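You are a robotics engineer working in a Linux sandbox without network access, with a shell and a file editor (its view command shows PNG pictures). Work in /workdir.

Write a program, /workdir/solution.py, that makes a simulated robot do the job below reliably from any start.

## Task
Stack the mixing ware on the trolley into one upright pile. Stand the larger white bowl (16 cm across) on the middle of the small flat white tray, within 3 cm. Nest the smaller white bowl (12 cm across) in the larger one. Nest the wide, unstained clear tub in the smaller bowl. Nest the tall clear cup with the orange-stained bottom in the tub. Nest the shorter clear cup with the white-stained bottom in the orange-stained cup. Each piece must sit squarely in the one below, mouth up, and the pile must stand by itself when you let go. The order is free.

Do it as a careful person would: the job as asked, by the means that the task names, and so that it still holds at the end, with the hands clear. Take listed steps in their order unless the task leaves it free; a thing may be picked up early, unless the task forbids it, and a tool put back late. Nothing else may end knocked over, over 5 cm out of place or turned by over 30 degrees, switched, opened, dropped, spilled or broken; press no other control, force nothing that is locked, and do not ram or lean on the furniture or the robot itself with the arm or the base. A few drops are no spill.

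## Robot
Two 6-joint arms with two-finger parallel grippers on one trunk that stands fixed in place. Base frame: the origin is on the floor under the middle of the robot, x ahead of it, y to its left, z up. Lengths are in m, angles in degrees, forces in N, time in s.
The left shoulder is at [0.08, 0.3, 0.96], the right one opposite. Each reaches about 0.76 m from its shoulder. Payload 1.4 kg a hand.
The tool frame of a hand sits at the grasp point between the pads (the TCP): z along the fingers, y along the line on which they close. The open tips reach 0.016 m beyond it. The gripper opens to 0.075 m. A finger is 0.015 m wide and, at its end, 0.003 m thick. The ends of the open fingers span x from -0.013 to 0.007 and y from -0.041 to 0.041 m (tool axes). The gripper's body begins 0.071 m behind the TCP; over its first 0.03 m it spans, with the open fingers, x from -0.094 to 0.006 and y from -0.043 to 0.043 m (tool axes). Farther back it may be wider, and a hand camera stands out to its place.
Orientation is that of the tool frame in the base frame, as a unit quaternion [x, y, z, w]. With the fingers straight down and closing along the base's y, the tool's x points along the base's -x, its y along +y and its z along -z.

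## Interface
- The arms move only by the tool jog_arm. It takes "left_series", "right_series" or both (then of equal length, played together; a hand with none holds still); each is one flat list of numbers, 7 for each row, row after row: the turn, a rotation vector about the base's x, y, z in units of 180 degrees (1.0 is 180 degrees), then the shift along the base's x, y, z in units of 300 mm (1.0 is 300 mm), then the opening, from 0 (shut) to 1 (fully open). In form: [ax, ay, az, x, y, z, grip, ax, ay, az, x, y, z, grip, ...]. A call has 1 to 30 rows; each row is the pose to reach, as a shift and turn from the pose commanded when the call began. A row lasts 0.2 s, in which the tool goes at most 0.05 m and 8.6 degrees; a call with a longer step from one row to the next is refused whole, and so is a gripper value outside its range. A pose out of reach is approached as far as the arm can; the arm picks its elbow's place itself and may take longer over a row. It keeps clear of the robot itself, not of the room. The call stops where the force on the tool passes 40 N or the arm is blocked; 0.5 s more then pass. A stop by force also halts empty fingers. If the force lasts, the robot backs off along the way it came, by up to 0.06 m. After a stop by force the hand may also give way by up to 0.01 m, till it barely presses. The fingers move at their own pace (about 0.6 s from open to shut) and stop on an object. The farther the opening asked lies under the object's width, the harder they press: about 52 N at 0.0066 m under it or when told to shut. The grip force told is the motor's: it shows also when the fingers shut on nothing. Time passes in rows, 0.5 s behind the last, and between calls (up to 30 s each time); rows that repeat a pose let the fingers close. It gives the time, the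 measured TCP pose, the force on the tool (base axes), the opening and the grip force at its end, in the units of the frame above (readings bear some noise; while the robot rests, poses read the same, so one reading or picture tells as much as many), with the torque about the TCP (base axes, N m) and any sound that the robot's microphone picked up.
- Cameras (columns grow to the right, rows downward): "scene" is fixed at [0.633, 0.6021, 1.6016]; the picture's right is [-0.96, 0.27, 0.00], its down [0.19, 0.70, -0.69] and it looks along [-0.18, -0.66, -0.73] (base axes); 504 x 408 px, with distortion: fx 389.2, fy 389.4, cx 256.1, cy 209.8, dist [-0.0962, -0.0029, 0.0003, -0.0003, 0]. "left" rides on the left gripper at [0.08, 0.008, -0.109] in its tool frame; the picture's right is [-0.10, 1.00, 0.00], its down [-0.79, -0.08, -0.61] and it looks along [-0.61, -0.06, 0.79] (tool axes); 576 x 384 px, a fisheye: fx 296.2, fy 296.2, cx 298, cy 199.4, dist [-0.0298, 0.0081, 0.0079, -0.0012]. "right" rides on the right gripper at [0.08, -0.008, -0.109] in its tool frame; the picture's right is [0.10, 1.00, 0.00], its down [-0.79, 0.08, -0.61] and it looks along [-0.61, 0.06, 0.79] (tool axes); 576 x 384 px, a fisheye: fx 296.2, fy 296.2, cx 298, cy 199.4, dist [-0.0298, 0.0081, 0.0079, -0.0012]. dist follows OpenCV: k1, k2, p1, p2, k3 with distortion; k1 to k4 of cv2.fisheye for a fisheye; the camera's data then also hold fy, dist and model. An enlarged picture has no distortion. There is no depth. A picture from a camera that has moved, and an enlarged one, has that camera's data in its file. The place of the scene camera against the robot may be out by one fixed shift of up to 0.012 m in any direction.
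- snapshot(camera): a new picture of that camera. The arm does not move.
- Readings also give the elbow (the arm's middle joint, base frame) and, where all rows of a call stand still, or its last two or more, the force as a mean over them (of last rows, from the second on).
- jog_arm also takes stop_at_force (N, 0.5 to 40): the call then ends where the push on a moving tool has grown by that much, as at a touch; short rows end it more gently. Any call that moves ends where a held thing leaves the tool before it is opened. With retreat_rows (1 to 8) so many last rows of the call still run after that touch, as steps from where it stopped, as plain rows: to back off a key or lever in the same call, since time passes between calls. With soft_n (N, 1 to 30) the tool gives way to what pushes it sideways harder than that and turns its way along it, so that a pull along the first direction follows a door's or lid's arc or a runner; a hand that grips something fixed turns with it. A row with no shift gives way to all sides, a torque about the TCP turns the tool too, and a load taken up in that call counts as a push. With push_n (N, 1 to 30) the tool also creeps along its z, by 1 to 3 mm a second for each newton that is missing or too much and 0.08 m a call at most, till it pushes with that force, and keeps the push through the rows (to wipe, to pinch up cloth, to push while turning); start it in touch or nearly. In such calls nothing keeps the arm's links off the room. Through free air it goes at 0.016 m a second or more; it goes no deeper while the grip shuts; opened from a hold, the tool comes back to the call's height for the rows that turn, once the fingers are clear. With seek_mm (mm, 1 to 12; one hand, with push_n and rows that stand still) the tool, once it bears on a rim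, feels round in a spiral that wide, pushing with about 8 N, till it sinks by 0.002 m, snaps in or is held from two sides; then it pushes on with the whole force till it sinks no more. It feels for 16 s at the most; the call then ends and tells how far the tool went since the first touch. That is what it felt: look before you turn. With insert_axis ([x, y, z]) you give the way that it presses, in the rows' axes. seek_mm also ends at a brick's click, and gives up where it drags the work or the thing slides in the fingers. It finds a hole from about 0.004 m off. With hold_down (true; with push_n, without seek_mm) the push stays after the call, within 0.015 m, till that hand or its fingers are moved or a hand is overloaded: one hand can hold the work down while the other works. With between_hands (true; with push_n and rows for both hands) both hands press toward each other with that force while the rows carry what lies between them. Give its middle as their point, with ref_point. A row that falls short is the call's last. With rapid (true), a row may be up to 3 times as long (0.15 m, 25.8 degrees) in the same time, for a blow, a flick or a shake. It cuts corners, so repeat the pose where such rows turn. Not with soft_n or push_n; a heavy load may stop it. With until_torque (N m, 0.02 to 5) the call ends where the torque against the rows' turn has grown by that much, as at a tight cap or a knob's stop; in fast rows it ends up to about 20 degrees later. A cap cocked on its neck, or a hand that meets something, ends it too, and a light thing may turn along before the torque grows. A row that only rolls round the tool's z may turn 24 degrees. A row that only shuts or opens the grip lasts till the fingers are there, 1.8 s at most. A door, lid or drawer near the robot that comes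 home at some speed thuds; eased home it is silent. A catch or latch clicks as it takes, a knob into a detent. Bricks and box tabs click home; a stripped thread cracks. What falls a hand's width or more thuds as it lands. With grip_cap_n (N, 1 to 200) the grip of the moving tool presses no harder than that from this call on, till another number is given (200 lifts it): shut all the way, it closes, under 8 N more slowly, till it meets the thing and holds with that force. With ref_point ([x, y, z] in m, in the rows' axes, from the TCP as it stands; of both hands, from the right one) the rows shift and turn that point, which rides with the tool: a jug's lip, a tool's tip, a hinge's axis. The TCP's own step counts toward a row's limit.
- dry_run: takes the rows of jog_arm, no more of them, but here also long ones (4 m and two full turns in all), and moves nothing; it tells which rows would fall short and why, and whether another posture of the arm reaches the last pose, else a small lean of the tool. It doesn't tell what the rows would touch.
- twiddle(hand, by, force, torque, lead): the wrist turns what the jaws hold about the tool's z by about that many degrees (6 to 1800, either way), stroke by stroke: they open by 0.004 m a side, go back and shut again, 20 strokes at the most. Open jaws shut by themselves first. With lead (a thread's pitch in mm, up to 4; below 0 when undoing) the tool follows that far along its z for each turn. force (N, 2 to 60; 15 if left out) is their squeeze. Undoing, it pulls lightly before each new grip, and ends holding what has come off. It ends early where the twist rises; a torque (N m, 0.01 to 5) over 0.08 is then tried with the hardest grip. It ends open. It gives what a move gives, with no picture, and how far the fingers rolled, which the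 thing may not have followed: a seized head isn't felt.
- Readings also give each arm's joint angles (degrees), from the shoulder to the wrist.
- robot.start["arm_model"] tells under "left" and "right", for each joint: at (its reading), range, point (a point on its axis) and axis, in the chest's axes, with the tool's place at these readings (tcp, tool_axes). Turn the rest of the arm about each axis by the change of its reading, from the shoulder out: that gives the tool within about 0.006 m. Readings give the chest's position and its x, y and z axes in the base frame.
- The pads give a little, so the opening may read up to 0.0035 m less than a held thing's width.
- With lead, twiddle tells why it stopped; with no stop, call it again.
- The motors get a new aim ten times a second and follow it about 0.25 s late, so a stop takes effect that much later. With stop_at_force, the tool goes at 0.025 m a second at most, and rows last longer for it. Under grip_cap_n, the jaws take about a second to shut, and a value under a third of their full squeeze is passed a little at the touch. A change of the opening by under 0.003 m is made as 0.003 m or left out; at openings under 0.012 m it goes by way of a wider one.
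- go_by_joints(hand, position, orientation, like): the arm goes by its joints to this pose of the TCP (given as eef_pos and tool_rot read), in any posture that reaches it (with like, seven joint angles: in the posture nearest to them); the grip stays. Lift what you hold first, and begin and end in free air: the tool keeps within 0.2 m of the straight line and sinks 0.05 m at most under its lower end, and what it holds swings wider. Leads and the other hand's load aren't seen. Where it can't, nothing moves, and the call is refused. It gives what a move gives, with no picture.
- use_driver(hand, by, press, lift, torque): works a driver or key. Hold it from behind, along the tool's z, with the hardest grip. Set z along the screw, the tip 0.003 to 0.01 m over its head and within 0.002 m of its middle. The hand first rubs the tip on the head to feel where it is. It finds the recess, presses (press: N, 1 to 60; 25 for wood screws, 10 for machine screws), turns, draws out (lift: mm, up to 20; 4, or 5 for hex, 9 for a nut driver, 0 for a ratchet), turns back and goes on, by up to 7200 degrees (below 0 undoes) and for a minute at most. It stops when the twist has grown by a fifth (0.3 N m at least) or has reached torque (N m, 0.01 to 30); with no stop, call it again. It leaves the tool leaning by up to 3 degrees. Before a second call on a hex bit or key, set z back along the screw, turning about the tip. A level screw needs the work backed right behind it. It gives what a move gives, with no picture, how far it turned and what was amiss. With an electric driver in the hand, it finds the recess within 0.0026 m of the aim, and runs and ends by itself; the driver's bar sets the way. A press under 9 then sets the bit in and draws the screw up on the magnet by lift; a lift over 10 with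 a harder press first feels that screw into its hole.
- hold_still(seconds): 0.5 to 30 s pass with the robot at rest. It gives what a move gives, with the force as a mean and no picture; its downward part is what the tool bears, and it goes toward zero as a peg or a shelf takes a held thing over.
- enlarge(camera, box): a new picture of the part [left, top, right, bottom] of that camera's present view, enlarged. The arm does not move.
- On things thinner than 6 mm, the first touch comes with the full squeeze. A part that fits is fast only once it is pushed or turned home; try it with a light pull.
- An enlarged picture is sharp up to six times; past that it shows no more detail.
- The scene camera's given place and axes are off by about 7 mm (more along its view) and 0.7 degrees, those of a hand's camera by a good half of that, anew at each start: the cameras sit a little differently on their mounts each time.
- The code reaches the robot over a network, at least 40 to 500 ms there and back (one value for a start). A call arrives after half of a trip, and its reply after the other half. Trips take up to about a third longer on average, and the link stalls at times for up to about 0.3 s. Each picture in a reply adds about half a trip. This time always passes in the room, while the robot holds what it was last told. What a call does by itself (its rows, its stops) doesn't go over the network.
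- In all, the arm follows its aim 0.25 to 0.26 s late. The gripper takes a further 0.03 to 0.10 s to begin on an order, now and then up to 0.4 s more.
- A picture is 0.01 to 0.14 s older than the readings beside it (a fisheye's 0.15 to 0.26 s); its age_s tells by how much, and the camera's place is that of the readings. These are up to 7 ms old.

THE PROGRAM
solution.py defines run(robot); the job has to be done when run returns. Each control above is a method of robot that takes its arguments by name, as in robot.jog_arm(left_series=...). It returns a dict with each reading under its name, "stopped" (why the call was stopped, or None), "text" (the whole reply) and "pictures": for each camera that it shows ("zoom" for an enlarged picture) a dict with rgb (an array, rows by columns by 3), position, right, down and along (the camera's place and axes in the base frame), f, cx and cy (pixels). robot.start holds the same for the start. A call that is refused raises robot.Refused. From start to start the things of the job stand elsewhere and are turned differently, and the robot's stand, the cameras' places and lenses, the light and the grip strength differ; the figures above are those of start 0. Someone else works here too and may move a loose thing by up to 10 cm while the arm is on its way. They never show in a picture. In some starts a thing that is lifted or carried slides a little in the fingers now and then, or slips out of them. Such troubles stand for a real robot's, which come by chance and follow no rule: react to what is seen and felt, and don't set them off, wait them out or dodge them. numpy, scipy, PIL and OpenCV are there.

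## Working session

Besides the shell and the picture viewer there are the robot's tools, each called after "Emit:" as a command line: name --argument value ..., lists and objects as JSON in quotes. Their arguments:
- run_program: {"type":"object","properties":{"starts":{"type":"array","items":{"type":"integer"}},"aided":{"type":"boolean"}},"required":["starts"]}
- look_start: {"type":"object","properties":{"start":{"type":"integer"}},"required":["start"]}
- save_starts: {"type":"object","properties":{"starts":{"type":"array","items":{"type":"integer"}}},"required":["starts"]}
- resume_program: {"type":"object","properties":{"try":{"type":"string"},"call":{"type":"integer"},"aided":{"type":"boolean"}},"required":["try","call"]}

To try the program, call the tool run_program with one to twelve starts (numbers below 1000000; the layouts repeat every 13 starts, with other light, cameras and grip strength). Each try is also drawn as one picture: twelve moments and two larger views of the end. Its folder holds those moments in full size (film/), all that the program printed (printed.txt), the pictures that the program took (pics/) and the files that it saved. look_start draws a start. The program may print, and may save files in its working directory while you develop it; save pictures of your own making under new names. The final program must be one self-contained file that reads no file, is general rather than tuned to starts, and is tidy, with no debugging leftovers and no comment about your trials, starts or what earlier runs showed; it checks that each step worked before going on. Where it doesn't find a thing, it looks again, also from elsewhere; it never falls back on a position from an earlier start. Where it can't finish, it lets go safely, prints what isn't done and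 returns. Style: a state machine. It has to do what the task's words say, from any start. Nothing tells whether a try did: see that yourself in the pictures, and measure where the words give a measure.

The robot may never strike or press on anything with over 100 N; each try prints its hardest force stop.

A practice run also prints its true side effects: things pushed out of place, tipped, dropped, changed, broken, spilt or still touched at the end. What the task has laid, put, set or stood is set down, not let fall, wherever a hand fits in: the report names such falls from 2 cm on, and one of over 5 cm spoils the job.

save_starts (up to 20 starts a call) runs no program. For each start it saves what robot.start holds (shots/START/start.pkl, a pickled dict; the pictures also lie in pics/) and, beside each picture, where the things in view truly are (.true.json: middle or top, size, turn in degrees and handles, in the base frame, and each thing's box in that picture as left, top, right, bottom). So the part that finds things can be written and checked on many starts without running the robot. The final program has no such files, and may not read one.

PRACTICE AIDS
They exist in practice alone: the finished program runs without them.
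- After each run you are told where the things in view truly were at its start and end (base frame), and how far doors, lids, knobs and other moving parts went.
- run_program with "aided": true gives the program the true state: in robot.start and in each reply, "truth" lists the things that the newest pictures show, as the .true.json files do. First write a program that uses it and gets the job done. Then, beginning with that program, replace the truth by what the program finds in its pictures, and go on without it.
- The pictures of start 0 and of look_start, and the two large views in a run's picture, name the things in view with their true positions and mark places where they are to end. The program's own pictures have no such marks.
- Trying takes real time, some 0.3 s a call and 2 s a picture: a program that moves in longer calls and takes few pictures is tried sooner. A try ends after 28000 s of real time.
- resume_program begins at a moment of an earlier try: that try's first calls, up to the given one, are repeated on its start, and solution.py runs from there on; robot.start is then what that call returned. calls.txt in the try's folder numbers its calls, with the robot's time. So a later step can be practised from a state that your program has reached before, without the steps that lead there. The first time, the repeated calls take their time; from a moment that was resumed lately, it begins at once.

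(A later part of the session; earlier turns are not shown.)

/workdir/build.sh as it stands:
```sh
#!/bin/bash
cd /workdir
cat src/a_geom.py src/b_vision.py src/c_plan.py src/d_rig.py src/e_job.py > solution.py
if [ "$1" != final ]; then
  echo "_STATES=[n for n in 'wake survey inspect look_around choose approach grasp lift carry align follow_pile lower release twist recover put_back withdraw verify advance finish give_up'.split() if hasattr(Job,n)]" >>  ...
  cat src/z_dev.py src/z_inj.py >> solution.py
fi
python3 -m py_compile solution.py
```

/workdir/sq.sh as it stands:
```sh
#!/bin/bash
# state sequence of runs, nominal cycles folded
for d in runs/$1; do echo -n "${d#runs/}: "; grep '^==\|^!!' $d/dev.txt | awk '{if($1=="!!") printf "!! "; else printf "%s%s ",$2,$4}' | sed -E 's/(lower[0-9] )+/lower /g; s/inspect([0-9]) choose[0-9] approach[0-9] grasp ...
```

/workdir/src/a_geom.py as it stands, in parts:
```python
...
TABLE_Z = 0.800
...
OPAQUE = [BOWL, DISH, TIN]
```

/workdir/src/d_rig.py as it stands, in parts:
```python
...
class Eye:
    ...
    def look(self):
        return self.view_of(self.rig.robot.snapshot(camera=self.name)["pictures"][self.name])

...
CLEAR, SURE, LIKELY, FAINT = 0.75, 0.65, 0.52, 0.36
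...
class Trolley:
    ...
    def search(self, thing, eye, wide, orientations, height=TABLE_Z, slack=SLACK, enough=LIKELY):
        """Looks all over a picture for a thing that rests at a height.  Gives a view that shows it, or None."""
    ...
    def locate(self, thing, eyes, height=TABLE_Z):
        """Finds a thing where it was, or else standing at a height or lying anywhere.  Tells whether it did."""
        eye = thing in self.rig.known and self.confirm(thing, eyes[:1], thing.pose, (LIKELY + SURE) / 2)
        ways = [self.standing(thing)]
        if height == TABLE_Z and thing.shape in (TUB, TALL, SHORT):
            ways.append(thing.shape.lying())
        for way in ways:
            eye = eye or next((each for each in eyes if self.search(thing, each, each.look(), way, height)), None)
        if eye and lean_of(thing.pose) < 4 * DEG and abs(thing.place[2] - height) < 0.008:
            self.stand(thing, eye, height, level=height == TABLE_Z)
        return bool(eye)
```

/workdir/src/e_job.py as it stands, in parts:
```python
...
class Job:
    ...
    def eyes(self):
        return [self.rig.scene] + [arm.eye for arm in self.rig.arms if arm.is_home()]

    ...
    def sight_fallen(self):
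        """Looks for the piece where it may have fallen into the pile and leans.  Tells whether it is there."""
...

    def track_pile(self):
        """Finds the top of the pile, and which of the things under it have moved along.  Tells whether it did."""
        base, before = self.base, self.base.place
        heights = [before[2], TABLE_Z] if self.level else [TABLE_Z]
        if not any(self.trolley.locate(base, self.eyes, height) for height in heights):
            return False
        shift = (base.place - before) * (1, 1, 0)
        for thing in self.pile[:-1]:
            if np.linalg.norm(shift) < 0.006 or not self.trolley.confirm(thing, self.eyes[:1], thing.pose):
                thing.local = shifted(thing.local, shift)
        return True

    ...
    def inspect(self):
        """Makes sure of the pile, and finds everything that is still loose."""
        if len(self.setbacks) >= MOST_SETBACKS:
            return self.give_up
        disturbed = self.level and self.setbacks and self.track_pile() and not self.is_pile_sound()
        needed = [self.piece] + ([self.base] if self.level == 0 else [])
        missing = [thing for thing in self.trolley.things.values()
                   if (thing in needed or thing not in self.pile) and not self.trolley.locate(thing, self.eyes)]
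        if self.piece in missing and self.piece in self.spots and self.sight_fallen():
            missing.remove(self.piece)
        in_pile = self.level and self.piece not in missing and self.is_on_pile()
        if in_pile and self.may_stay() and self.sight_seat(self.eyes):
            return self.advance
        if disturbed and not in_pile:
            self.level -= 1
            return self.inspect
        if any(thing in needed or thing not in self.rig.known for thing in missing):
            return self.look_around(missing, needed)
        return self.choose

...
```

```bash
cd /workdir; ./sq.sh '024*' | cut -c1-500; for s in 40 45; do echo "--- $s"; awk '/INJECT/{f=1} f' runs/024_start$s/dev.txt | grep -v 'jog' | sed -E 's/ +/ /g' | cut -c1-200 | grep -E '^==|^!!|\| (bowl|dish)|^ bowl|^ dish|arm (left|right)' | awk '/^==/{printf "%s ",$2; next} {print}' | head -34; done
```

```text
024_start39:  . inspect1 choose1 approach1 grasp1 lift1 carry1 !! recover1 withdraw1 verify1 . . . . finish5 
024_start40:  . inspect1 choose1 approach1 !! recover1 withdraw1 inspect1 choose1 approach1 grasp1 lift1 carry1 !! recover1 withdraw1 verify1 inspect1 choose1 !! recover1 withdraw1 inspect1 choose1 !! recover1 withdraw1 inspect1 choose1 !! recover1 withdraw1 inspect1 choose1 !! recover1 withdraw1 inspect1 choose1 !! recover1 withdraw1 inspect1 give_up1 
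024_start42:  . inspect1 choose1 approach1 !! recover1 withdraw1 inspect1 choose1 approach1 grasp1 lift1 carry1 !! recover1 withdraw1 verify1 inspect1 choose1 approach1 grasp1 lift1 carry1 align1 follow_pile1 carry1 align1 lower release1 withdraw1 verify1 advance1 . . . finish5 
024_start43:  . inspect1 choose1 approach1 grasp1 lift1 carry1 !! recover1 withdraw1 verify1 inspect1 . . . . . finish5 
024_start45:  . inspect1 choose1 approach1 grasp1 lift1 carry1 !! recover1 withdraw1 verify1 inspect1 choose1 approach1 !! recover1 withdraw1 inspect1 choose1 approach1 !! recover1 withdraw1 inspect1 choose1 approach1 !! recover1 withdraw1 inspect1 choose1 approach1 !! recover1 withdraw1 inspect1 choose1 approach1 !! recover1 withdraw1 inspect1 choose1 approach1 grasp1 lift1 carry1 align1 follow_pile1 put_back1 withdraw1 verify1 
024_start46:  . inspect1 choose1 approach1 grasp1 lift1 carry1 !! recover1 withdraw1 verify1 . . . . finish5 
024_start48:  . inspect1 choose1 approach1 grasp1 lift1 carry1 !! recover1 withdraw1 verify1 . . inspect3 choose3 approach3 !! recover3 withdraw3 . inspect4 choose4 approach4 grasp4 lift4 carry4 align4 lower release4 twist4 lower release4 withdraw4 verify4 advance4 finish5 
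024_start50:  . inspect1 choose1 approach1 grasp1 lift1 carry1 !! recover1 withdraw1 verify1 . . . . finish5 
--- 40
!! SETBACK carry level 1 Setback('injected slip')
recover withdraw verify  #85 fit dish in scene [ 6.5 1.3 -1.9] [4.9 6.8 0. ] dish 0.40/1.0 | dish [487.6 0.4 836.6] lean 8.4 (true [483. 39. 848.] tilt 25 err [ 4.6 -38.6 -11.4])
 #86 fit dish in handZ [-7.6 -8.6 4.7] [ 3.5 -6.3 0. ] dish 0.38/0.8 | dish [473.5 -9.5 843.2] lean 7.2 (true [483. 39. 848.] tilt 25 err [ -9.5 -48.5 -4.8])
 #87 fit dish in handZ [ 8.3 -9.4 -0.8] [-3.1 -7.1 0. ] dish 0.40/0.8 | dish [489.4 -10.3 837.7] lean 7.8 (true [483. 39. 848.] tilt 25 err [ 6.4 -49.3 -10.3])
inspect  #88 fit bowl in scene [-1.4 11.9 -0. ] [-0.4 -0.8 0. ] bowl 0.72/0.8 | bowl [479.7 11.1 837.5] lean 0.9 (true [478. 13. 838.] tilt 0 err [ 1.7 -1.9 -0.5])
 #90 fit dish in scene [10.2 -4.4 -7.3] [0.5 0.4 0. ] dish 0.07/1.0 | dish [497.3 40.4 921.2] lean 2.2 (true [483. 39. 848.] tilt 25 err [14.3 1.4 73.2])
 #92 fit dish in scene [-3.3 0.4 0.5] [ 0. -0. 0.] dish 0.15/0.9 | dish [ 746.7 -134.6 823. ] lean 0.0 (true [483. 39. 848.] tilt 25 err [ 263.7 -173.6 -25. ])
 #93 fit dish in scene [-23.9 12.3 4.8] [-0.1 -0. 0. ] dish 0.13/1.0 | dish [ 771.1 -107.7 827.3] lean 0.1 (true [483. 39. 848.] tilt 25 err [ 288.1 -146.7 -20.7])
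 #94 fit dish in scene [ 0.5 0.3 -1.9] [-0. -0. 0.] dish 0.15/1.0 | dish [ 770.5 -104.7 820.6] lean 0.0 (true [483. 39. 848.] tilt 25 err [ 287.5 -143.7 -27.4])
 #95 fit dish in scene [ 0.7 -7.9 -7. ] [0.2 0.1 0. ] dish 0.15/0.9 | dish [290.7 497.1 815.5] lean 0.2 (true [483. 39. 848.] tilt 25 err [-192.3 458.1 -32.5])
 #96 fit dish in scene [-4.8 4.4 7.2] [0. 0. 0.] dish 0.14/1.0 | dish [260.2 559.4 829.7] lean 0.0 (true [483. 39. 848.] tilt 25 err [-222.8 520.4 -18.3])
 #98 fit dish in handZ [5.3 1.7 3.8] [-0.9 0.1 0. ] dish 0.25/1.0 | dish [ 565.3 -428.3 826.3] lean 0.9 (true [483. 39. 848.] tilt 25 err [ 82.3 -467.3 -21.7])
 #99 fit dish in handZ [0.5 3.6 3.4] [-1.3 -0.2 0. ] dish 0.53/1.0 | dish [ 840.5 -331.4 825.9] lean 1.3 (true [483. 39. 848.] tilt 25 err [ 357.5 -370.4 -22.1])
 #99 fit dish in handZ [-0.3 0.3 0.2] [-0.1 0.1 0. ] dish 0.55/1.0 | dish [ 840.2 -331.2 826.1] lean 1.4 (true [483. 39. 848.] tilt 25 err [ 357.2 -370.2 -21.9])
 #100 fit dish in handZ [ 0.9 -0.1 0.1] [-0.2 0.1 0. ] dish 0.52/1.0 | dish [ 847.1 -337.2 823.2] lean 1.6 (true [483. 39. 848.] tilt 25 err [ 364.1 -376.2 -24.8])
 #101 fit dish in handZ [ 0.4 2.7 -0.4] [-0.9 -0.6 0. ] dish 0.25/1.0 | dish [ 530.4 -312.3 822.1] lean 1.0 (true [483. 39. 848.] tilt 25 err [ 47.4 -351.3 -25.9])
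 #102 fit dish in handZ [ -9. -12.8 14. ] [0.7 0.8 0. ] dish 0.25/1.0 | dish [ 516. -362.8 836.5] lean 1.1 (true [483. 39. 848.] tilt 25 err [ 33. -401.8 -11.5])
 #103 fit dish in handZ [11.5 5.7 9.2] [-0.1 -0.1 0. ] dish 0.16/1.0 | dish [436.5 70.7 831.7] lean 0.2 (true [483. 39. 848.] tilt 25 err [-46.5 31.7 -16.3])
 bowl [479.7 11. 837.5] lean 0.9 (true [478. 13. 838.] tilt 0 err [ 1.7 -2. -0.5])
 dish [ 847.4 -338.3 822.5] lean 0.0 (true [483. 39. 848.] tilt 25 err [ 364.4 -377.3 -25.5])
choose !! SETBACK choose level 1 Setback('no hand can take the smaller bowl')
recover withdraw inspect  #108 fit bowl in scene [-0.6 0.6 -1.3] [0.3 0.1 0. ] bowl 0.63/1.0 | bowl [479.1 11.6 836.1] lean 0.8 (true [478. 13. 838.] tilt 0 err [ 1.1 -1.4 -1.9])
 #109 fit dish in scene [0. 0. 0.] [0. 0. 0.] dish 0.00/0.0 | dish [ 847.4 -338.3 822.5] lean 0.0 (true [483. 39. 848.] tilt 25 err [ 364.4 -377.3 -25.5])
 #111 fit dish in scene [ 3.4 -1.4 -0.7] [-0. 0. 0.] dish 0.14/0.8 | dish [ 753.4 -136.4 821.8] lean 0.0 (true [483. 39. 848.] tilt 25 err [ 270.4 -175.4 -26.2])
 #112 fit dish in scene [-3.7 1.2 2. ] [-0.1 0. 0. ] dish 0.13/1.0 | dish [286.3 506.2 824.5] lean 0.1 (true [483. 39. 848.] tilt 25 err [-196.7 467.2 -23.5])
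 #113 fit dish in scene [ 0.1 -0.1 -2.7] [-0.1 0.1 0. ] dish 0.17/1.0 | dish [ 770.1 -105.1 819.8] lean 0.2 (true [483. 39. 848.] tilt 25 err [ 287.1 -144.1 -28.2])
 #114 fit dish in scene [-4.6 3.9 7.5] [ 0.1 -0.1 0. ] dish 0.14/1.0 | dish [260.4 558.9 830. ] lean 0.1 (true [483. 39. 848.] tilt 25 err [-222.6 519.9 -18. ])
 #115 fit dish in scene [-25. 12.8 2.9] [-0.2 0. 0. ] dish 0.14/1.0 | dish [ 770. -107.2 825.4] lean 0.2 (true [483. 39. 848.] tilt 25 err [ 287. -146.2 -22.6])
 #117 fit dish in handZ [5.7 2.8 4.4] [-0.8 -0.7 0. ] dish 0.26/1.0 | dish [ 560.7 -427.2 826.9] lean 1.0 (true [483. 39. 848.] tilt 25 err [ 77.7 -466.2 -21.1])
 #118 fit dish in handZ [-0.4 3.7 2.9] [-1.3 -0.3 0. ] dish 0.55/1.0 | dish [ 839.6 -331.3 825.4] lean 1.3 (true [483. 39. 848.] tilt 25 err [ 356.6 -370.3 -22.6])
 #118 fit dish in handZ [-0.4 0.3 0.2] [-0.2 0. 0. ] dish 0.55/1.0 | dish [ 839.3 -331. 825.6] lean 1.5 (true [483. 39. 848.] tilt 25 err [ 356.3 -370. -22.4])
 #119 fit dish in handZ [0.3 0.3 0.3] [-0.2 0.1 0. ] dish 0.55/1.0 | dish [ 844.7 -335.8 823.5] lean 1.6 (true [483. 39. 848.] tilt 25 err [ 361.7 -374.8 -24.5])
 #120 fit dish in handZ [ -8.7 -14.6 13.1] [0.7 0.9 0. ] dish 0.27/1.0 | dish [ 516.3 -364.6 835.6] lean 1.2 (true [483. 39. 848.] tilt 25 err [ 33.3 -403.6 -12.4])
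 #121 fit dish in handZ [-0.2 2.8 -0.5] [-0.9 -0.5 0. ] dish 0.28/1.0 | dish [ 529.8 -312.2 822. ] lean 1.0 (true [483. 39. 848.] tilt 25 err [ 46.8 -351.2 -26. ])
--- 45
!! SETBACK carry level 1 Setback('injected slip')
recover withdraw verify  #77 fit dish in scene [12.9 7. -8. ] [-3.6 3.9 0. ] dish 0.29/0.9 | dish [473.5 85.9 830.5] lean 5.3 (true [474. 136. 849.] tilt 29 err [ -0.5 -50.1 -18.5])
 #78 fit dish in handZ [-1.2 -6.4 4.9] [ 5. -6.8 0. ] dish 0.33/1.0 | dish [459.4 72.6 843.4] lean 8.4 (true [474. 136. 849.] tilt 29 err [-14.6 -63.4 -5.6])
 #79 fit dish in handZ [ 9.6 -6.7 3.6] [ 2.2 -6. 0. ] dish 0.42/0.8 | dish [470.1 72.3 842.1] lean 6.4 (true [474. 136. 849.] tilt 29 err [ -3.9 -63.7 -6.9])
inspect  #80 fit bowl in scene [ 2.8 14.8 -0.8] [-0.4 -0.6 0. ] bowl 0.71/0.8 | bowl [463.3 93.8 836.7] lean 0.9 (true [466. 108. 838.] tilt 0 err [ -2.7 -14.2 -1.3])
 #82 fit dish in scene [-10.2 3.6 9.8] [-0.4 1.1 0. ] dish 0.07/1.0 | dish [470.8 137.6 954.8] lean 1.0 (true [474. 136. 849.] tilt 29 err [ -3.2 1.6 105.8])
 #84 fit dish in scene [ 0.8 3. -0.9] [-0. -0. 0.] dish 0.21/1.0 | dish [810.8 -62. 821.6] lean 0.0 (true [474. 136. 849.] tilt 29 err [ 336.8 -198. -27.4])
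 #85 fit dish in scene [-8.3 0.3 4.5] [0.1 0.2 0. ] dish 0.23/1.0 | dish [ 831.7 -219.7 827. ] lean 0.2 (true [474. 136. 849.] tilt 29 err [ 357.7 -355.7 -22. ])
 #86 fit dish in scene [ 1.4 -0.2 -2.4] [-0.1 -0.1 0. ] dish 0.14/1.0 | dish [791.4 -95.2 820.1] lean 0.1 (true [474. 136. 849.] tilt 29 err [ 317.4 -231.2 -28.9])
 #87 fit dish in scene [ 3.4 16.2 -7.4] [ 0. -0. 0.] dish 0.17/1.0 | dish [ 838.4 -403.8 815.1] lean 0.0 (true [474. 136. 849.] tilt 29 err [ 364.4 -539.8 -33.9])
 #88 fit dish in scene [-5.3 1.3 5.3] [0.1 0.2 0. ] dish 0.22/1.0 | dish [ 789.7 -333.7 827.8] lean 0.3 (true [474. 136. 849.] tilt 29 err [ 315.7 -469.7 -21.2])
 #90 fit dish in handZ [2.9 4.8 1.8] [-1.6 0.1 0. ] dish 0.57/1.0 | dish [ 817.9 -325.2 824.3] lean 1.6 (true [474. 136. 849.] tilt 29 err [ 343.9 -461.2 -24.7])
 #90 fit dish in handZ [-0.2 0.2 0.1] [-0.2 0.1 0. ] dish 0.57/1.0 | dish [ 817.7 -325. 824.4] lean 1.8 (true [474. 136. 849.] tilt 29 err [ 343.7 -461. -24.6])
 #91 fit dish in handZ [-0.2 0.4 0.3] [-0.1 0.1 0. ] dish 0.56/1.0 | dish [ 819.8 -326.9 823.6] lean 2.0 (true [474. 136. 849.] tilt 29 err [ 345.8 -462.9 -25.4])
 #92 fit dish in handZ [ 3.6 -0.5 -0.1] [0.5 1.3 0. ] dish 0.29/1.0 | dish [868.6 224.5 822.4] lean 1.4 (true [474. 136. 849.] tilt 29 err [394.6 88.5 -26.6])
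 #93 fit dish in handZ [1.5 3.3 3.8] [-1.5 -0.4 0. ] dish 0.18/1.0 | dish [ 561.5 -391.7 826.3] lean 1.5 (true [474. 136. 849.] tilt 29 err [ 87.5 -527.7 -22.7])
 #94 fit dish in handZ [ 6. 1.8 -0.4] [0.2 0.4 0. ] dish 0.28/1.0 | dish [ 536. -273.2 822.1] lean 0.4 (true [474. 136. 849.] tilt 29 err [ 62. -409.2 -26.9])
 #95 fit dish in handZ [-13.6 -7.2 15.2] [ 0. -0.4 0. ] dish 0.27/1.0 | dish [ 516.4 -327.2 837.7] lean 0.4 (true [474. 136. 849.] tilt 29 err [ 42.4 -463.2 -11.3])
 bowl [463.9 93.7 837.5] lean 0.9 (true [466. 108. 838.] tilt 0 err [ -2.1 -14.3 -0.5])
 dish [ 821.5 -328.9 822.5] lean 0.0 (true [474. 136. 849.] tilt 29 err [ 347.5 -464.9 -26.5])
choose  arm right at [ 769.1 -357.6 840.3] z [ 72. -40. -56.] x [ 2. 83. -56.]
approach  #101 fit cam/tool in hand [-0.7 -0.1 0. ] [0. 0. 0.] dish 0.34/0.9 | dish [ 821.5 -328.9 822.5] lean 0.0 (true [474. 136. 849.] tilt 29 err [ 347.5 -464.9 -26.5])
!! SETBACK approach level 1 Setback('the smaller bowl is not where it was')
recover withdraw inspect  #104 fit bowl in scene [-0.3 -0.1 -0.3] [ 0.1 -0.1 0. ] bowl 0.68/1.0 | bowl [463.6 93.7 837.2] lean 0.9 (true [466. 108. 838.] tilt 0 err [ -2.4 -14.3 -0.8])
 #105 fit dish in scene [12.2 -5.1 -2.6] [0.9 0.9 0. ] dish 0.18/1.0 | dish [ 833.8 -334. 819.9] lean 1.3 (true [474. 136. 849.] tilt 29 err [ 359.8 -470. -29.1])
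 #107 fit dish in scene [ 0.1 1.9 -0.6] [-0.1 -0. 0. ] dish 0.23/1.0 | dish [810.1 -63.1 821.9] lean 0.1 (true [474. 136. 849.] tilt 29 err [ 336.1 -199.1 -27.1])
 #108 fit dish in scene [-7.2 -2.1 3. ] [-0.1 -0.1 0. ] dish 0.25/1.0 | dish [ 832.8 -222.1 825.5] lean 0.2 (true [474. 136. 849.] tilt 29 err [ 358.8 -358.1 -23.5])
 #109 fit dish in scene [ 0.9 1.3 -2. ] [-0.1 -0.1 0. ] dish 0.15/1.0 | dish [790.9 -93.7 820.5] lean 0.1 (true [474. 136. 849.] tilt 29 err [ 316.9 -229.7 -28.5])
 #110 fit dish in scene [ 3.9 16.5 -8.9] [ 0.1 -0.2 0. ] dish 0.14/1.0 | dish [ 838.9 -403.5 813.6] lean 0.2 (true [474. 136. 849.] tilt 29 err [ 364.9 -539.5 -35.4])
 #111 fit dish in scene [-7. 0.5 2.8] [ 0.1 -0. 0. ] dish 0.22/1.0 | dish [ 788. -334.5 825.3] lean 0.2 (true [474. 136. 849.] tilt 29 err [ 314. -470.5 -23.7])
 #113 fit dish in handZ [-3.2 0.5 3.7] [-1.5 0.1 0. ] dish 0.55/1.0 | dish [ 811.8 -319.5 826.2] lean 1.5 (true [474. 136. 849.] tilt 29 err [ 337.8 -455.5 -22.8])
 #113 fit dish in handZ [-0.6 0.5 0.4] [-0.2 0.2 0. ] dish 0.55/1.0 | dish [ 811.3 -319.1 826.6] lean 1.7 (true [474. 136. 849.] tilt 29 err [ 337.3 -455.1 -22.4])
 #114 fit dish in handZ [0.7 0.2 0.3] [-0.2 0.1 0. ] dish 0.57/1.0 | dish [ 818.6 -325.6 823.5] lean 1.9 (true [474. 136. 849.] tilt 29 err [ 344.6 -461.6 -25.5])
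 #115 fit dish in handZ [ 6.1 11.9 0.6] [-0.2 1.7 0. ] dish 0.30/1.0 | dish [871.1 236.9 823.1] lean 1.7 (true [474. 136. 849.] tilt 29 err [397.1 100.9 -25.9])
```

View /workdir/runs/024_start45/film.png

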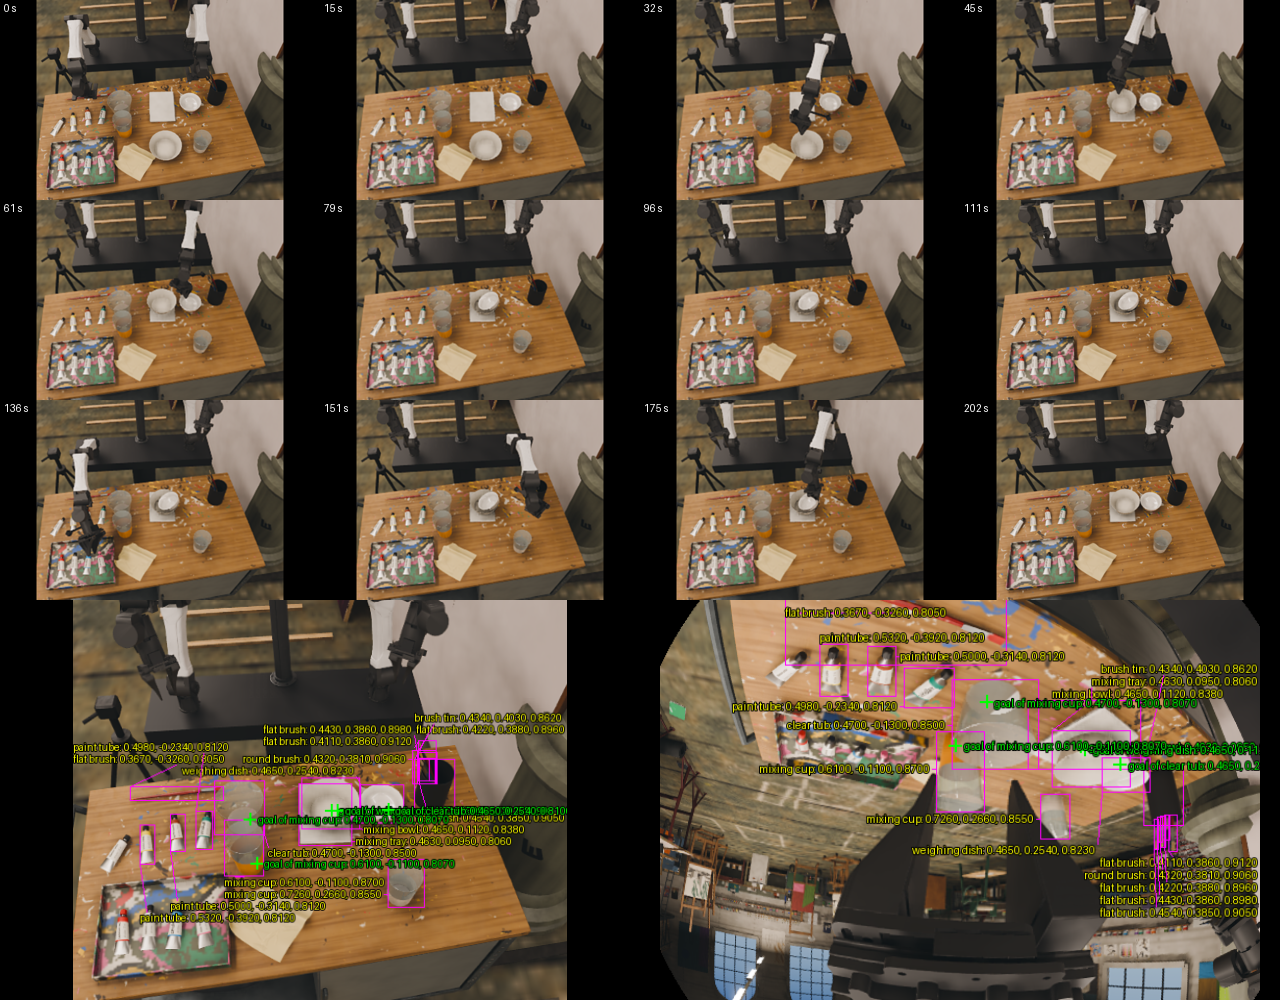

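```bash
cd /workdir && python3 - <<'EOF'
import re,glob,numpy as np,collections
S=collections.defaultdict(list)
for f in glob.glob('runs/*/dev.txt'):
    r=int(f.split('/')[1][:3])
    if r<8: continue
    st=''
    for l in open(f):
        if l.startswith('=='): st=l.split()[1]
        m=re.search(r'fit (bowl|dish|tin) in (\w+) .*?\] \1 ([\d.]+)/([\d.]+) \|.*err \[(.*?)\]',l)
        if m and st in('survey','inspect','look_around','follow_pile'):
            e=np.array(m.group(5).split(),float)
            good=np.linalg.norm(e)<22; bad=np.linalg.norm(e)>60
            if good or bad: S[m.group(1),m.group(2),'true' if good else 'false'].append(float(m.group(3)))
for k in sorted(S): v=np.array(S[k]); print(k,len(v),np.percentile(v,[0,1,5,25,50,95,100]).round(2))
EOF
awk '/INJECT/{f=1} f' runs/024_start45/dev.txt | tail -75 | grep -v 'jog' | sed -E 's/ +/ /g' | cut -c1-200 | grep -E '^==|^!!|\| (bowl|dish)|^ bowl|^ dish|arm (left|right)' | awk '/^==/{printf "%s ",$2; next} {print}' | head -24
```

```text
('bowl', 'handZ', 'false') 116 [0.11 0.12 0.13 0.15 0.18 0.51 0.7 ]
('bowl', 'handZ', 'true') 1 [0.8 0.8 0.8 0.8 0.8 0.8 0.8]
('bowl', 'scene', 'false') 95 [0.05 0.05 0.1  0.13 0.16 0.47 0.52]
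('bowl', 'scene', 'true') 244 [0.13 0.31 0.56 0.78 0.82 0.88 0.9 ]
('dish', 'handZ', 'false') 248 [0.   0.12 0.16 0.21 0.26 0.58 0.92]
('dish', 'handZ', 'true') 7 [0.18 0.18 0.2  0.25 0.31 0.97 0.97]
('dish', 'scene', 'false') 191 [0.   0.   0.09 0.14 0.18 0.24 0.47]
('dish', 'scene', 'true') 310 [0.18 0.4  0.94 0.96 0.97 0.99 0.99]
('tin', 'scene', 'true') 510 [0.77 0.78 0.78 0.87 0.88 0.92 0.94]
 #209 fit dish in handZ [11.1 2.9 18.5] [-1.1 -0.5 0. ] dish 0.26/1.0 | dish [ 541.1 -352.1 841. ] lean 1.2 (true [474. 136. 849.] tilt 29 err [ 67.1 -488.1 -8. ])
 #211 fit dish in handZ [ 5.2 -1.8 0.9] [ 0.1 -0.1 0. ] dish 0.25/0.5 | dish [530.2 213.2 823.4] lean 0.2 (true [474. 136. 849.] tilt 29 err [ 56.2 77.2 -25.6])
 #212 fit dish in handZ [-8. 2.7 0.3] [ 0.6 -1.9 0. ] dish 0.36/1.0 | dish [817. 7.7 822.8] lean 2.0 (true [474. 136. 849.] tilt 29 err [ 343. -128.3 -26.2])
 #212 fit dish in handZ [-0.3 -0.5 0.4] [-0.2 -0.3 0. ] dish 0.38/1.0 | dish [816.7 7.2 823.2] lean 2.3 (true [474. 136. 849.] tilt 29 err [ 342.7 -128.8 -25.8])
 #213 fit dish in handZ [-0.5 -0.4 0.2] [-0.1 0.1 0. ] dish 0.40/1.0 | dish [815.7 6.6 823.7] lean 2.2 (true [474. 136. 849.] tilt 29 err [ 341.7 -129.4 -25.3])
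 #214 fit dish in handZ [ 4.2 -9.1 -5.6] [-0.1 0.2 0. ] dish 0.21/0.9 | dish [399.2 30.9 816.9] lean 0.2 (true [474. 136. 849.] tilt 29 err [ -74.8 -105.1 -32.1])
 #215 fit dish in handZ [-1.3 -2. -1.7] [ 0.1 -0. 0. ] dish 0.14/1.0 | dish [ 738.7 -287. 820.8] lean 0.1 (true [474. 136. 849.] tilt 29 err [ 264.7 -423. -28.2])
 #216 fit dish in handZ [ 5.1 22.2 3. ] [-0.3 0.6 0. ] dish 0.15/1.0 | dish [ 820.1 -352.8 825.5] lean 0.7 (true [474. 136. 849.] tilt 29 err [ 346.1 -488.8 -23.5])
 #222 fit dish in scene [ 0.2 -1.5 2.2] [ 3.7 -8.1 0. ] dish 0.98/1.0 | dish [470.2 122.7 847.7] lean 28.8 (true [474. 136. 849.] tilt 29 err [ -3.8 -13.3 -1.3])
 #222 fit dish in scene [0.2 0.1 0.2] [ 0. -0. 0.] dish 0.98/1.0 | dish [470.3 122.7 848. ] lean 28.8 (true [474. 136. 849.] tilt 29 err [ -3.7 -13.3 -1. ])
 #223 fit dish in scene [ 0. -0. 0.1] [-0. 0. 0.] dish 0.97/1.0 | dish [470.3 122.7 847.9] lean 28.8 (true [474. 136. 849.] tilt 29 err [ -3.7 -13.3 -1.1])
 bowl [463.7 93.3 837.5] lean 0.8 (true [466. 108. 838.] tilt 0 err [ -2.3 -14.7 -0.5])
 dish [470.3 122.7 847.9] lean 28.8 (true [474. 136. 849.] tilt 29 err [ -3.7 -13.3 -1.1])
choose  arm left at [474. 164. 893.2] z [ 50. 14. -85.] x [-84. 30. -45.]
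approach  #225 fit cam/tool in hand [-0.2 -0.4 0.7] [-0.1 0.1 0. ] dish 0.95/1.0 | dish [470.3 122.7 847.9] lean 28.8 (true [474. 136. 849.] tilt 29 err [ -3.7 -13.3 -1.1])
grasp  #228 fit cam/tool in hand [-0.2 -0.2 0.8] [-0.2 0.1 0.1] dish 0.88/1.0 | dish [470.3 122.7 847.9] lean 28.8 (true [474. 136. 849.] tilt 29 err [ -3.7 -13.3 -1.1])
lift  #233 fit dish in hand [0.4 0.8 1.5] [ 2.7 -1. 1.3] dish 0.74/1.0 | dish [472.7 124.7 907.4] lean 31.7 (true [476. 138. 907.] tilt 32 err [ -3.3 -13.3 0.4])
 #234 fit cam/tool in scene [-0.1 -0.2 0.5] [-0. 0.3 -0.1] dish 0.77/0.8 | dish [472.8 124.6 906.9] lean 31.7 (true [476. 138. 907.] tilt 32 err [ -3.2 -13.4 -0.1])
carry align  #236 fit dish in hand [-0.7 -0.8 -4.6] [ 1.8 1.5 -1.6] dish 0.67/1.0 | dish [457.2 95.1 895.5] lean 4.4 (true [463. 108. 893.] tilt 5 err [ -5.8 -12.9 2.5])
 #237 fit cam/tool in scene [-2.2 -2. 3.2] [-0.1 -0.9 0.2] dish 0.84/0.9 dish 0.41/1.0 | dish [461.4 93.4 893.8] lean 4.0 (true [463. 108. 893.] tilt 5 err [ -1.6 -14.6 0.8])
follow_pile put_back  #239 fit dish in hand [ 0. -0.3 -0.3] [-0.1 0. 0.2] dish 0.71/1.0 | dish [461.7 93.1 893.6] lean 4.0 (true [463. 108. 893.] tilt 5 err [ -1.3 -14.9 0.6])
 #242 fit cam/tool in scene [-2.7 1.8 -3.7] [-0.3 -3.4 1.3] dish 0.92/1.0 | dish [453.4 239.8 850.5] lean 4.2 (true [458. 254. 850.] tilt 5 err [ -4.6 -14.2 0.5])
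withdraw verify inspect  bowl [463.7 93.3 837.5] lean 0.8 (true [465. 112. 838.] tilt 0 err [ -1.3 -18.7 -0.5])
 dish [468.5 235.5 824.7] lean 0.9 (true [465. 254. 823.] tilt 0 err [ 3.5 -18.5 1.7])
```

```bash
cd /workdir && python3 - <<'EOF'
def edit(p,pairs):
    s=open(p).read()
    for a,b in pairs:
        assert s.count(a)==1,(s.count(a),a)
        s=s.replace(a,b)
    open(p,'w').write(s)
edit('src/e_job.py',[('''                   if (thing in needed or thing not in self.pile) and not self.trolley.locate(thing, self.eyes)]
        if self.piece in missing and self.piece in self.spots and self.sight_fallen():
            missing.remove(self.piece)
''','''                   if (thing in needed or thing not in self.pile) and not self.find(thing)]
'''),('''    def track_pile(self):
''','''    def find(self, thing):
        """Looks for a loose thing on the trolley, and in the pile if it may have fallen there."""
        if thing is self.piece and thing in self.spots:
            if self.trolley.locate(thing, self.eyes[:1]) or self.sight_fallen():
                return True
        return self.trolley.locate(thing, self.eyes)

    def track_pile(self):
''')])
edit('src/d_rig.py',[('''        for way in ways:
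            eye = eye or next((each for each in eyes if self.search(thing, each, each.look(), way, height)), None)
''','''        enough = SURE if height == TABLE_Z and thing.shape in OPAQUE else LIKELY
        for way in ways:
            finders = (each for each in eyes if self.search(thing, each, each.look(), way, height, enough=enough))
            eye = eye or next(finders, None)
''')])
EOF
python3 mkinj.py '42:1,carry,0.66' '39:1,carry,0.62' '40:1,carry,0.64' '43:1,carry,0.65' '45:1,carry,0.64' '46:1,carry,0.63' '48:1,carry,0.68' '50:1,carry,0.68' && ./build.sh
```

```text
(no output)
```

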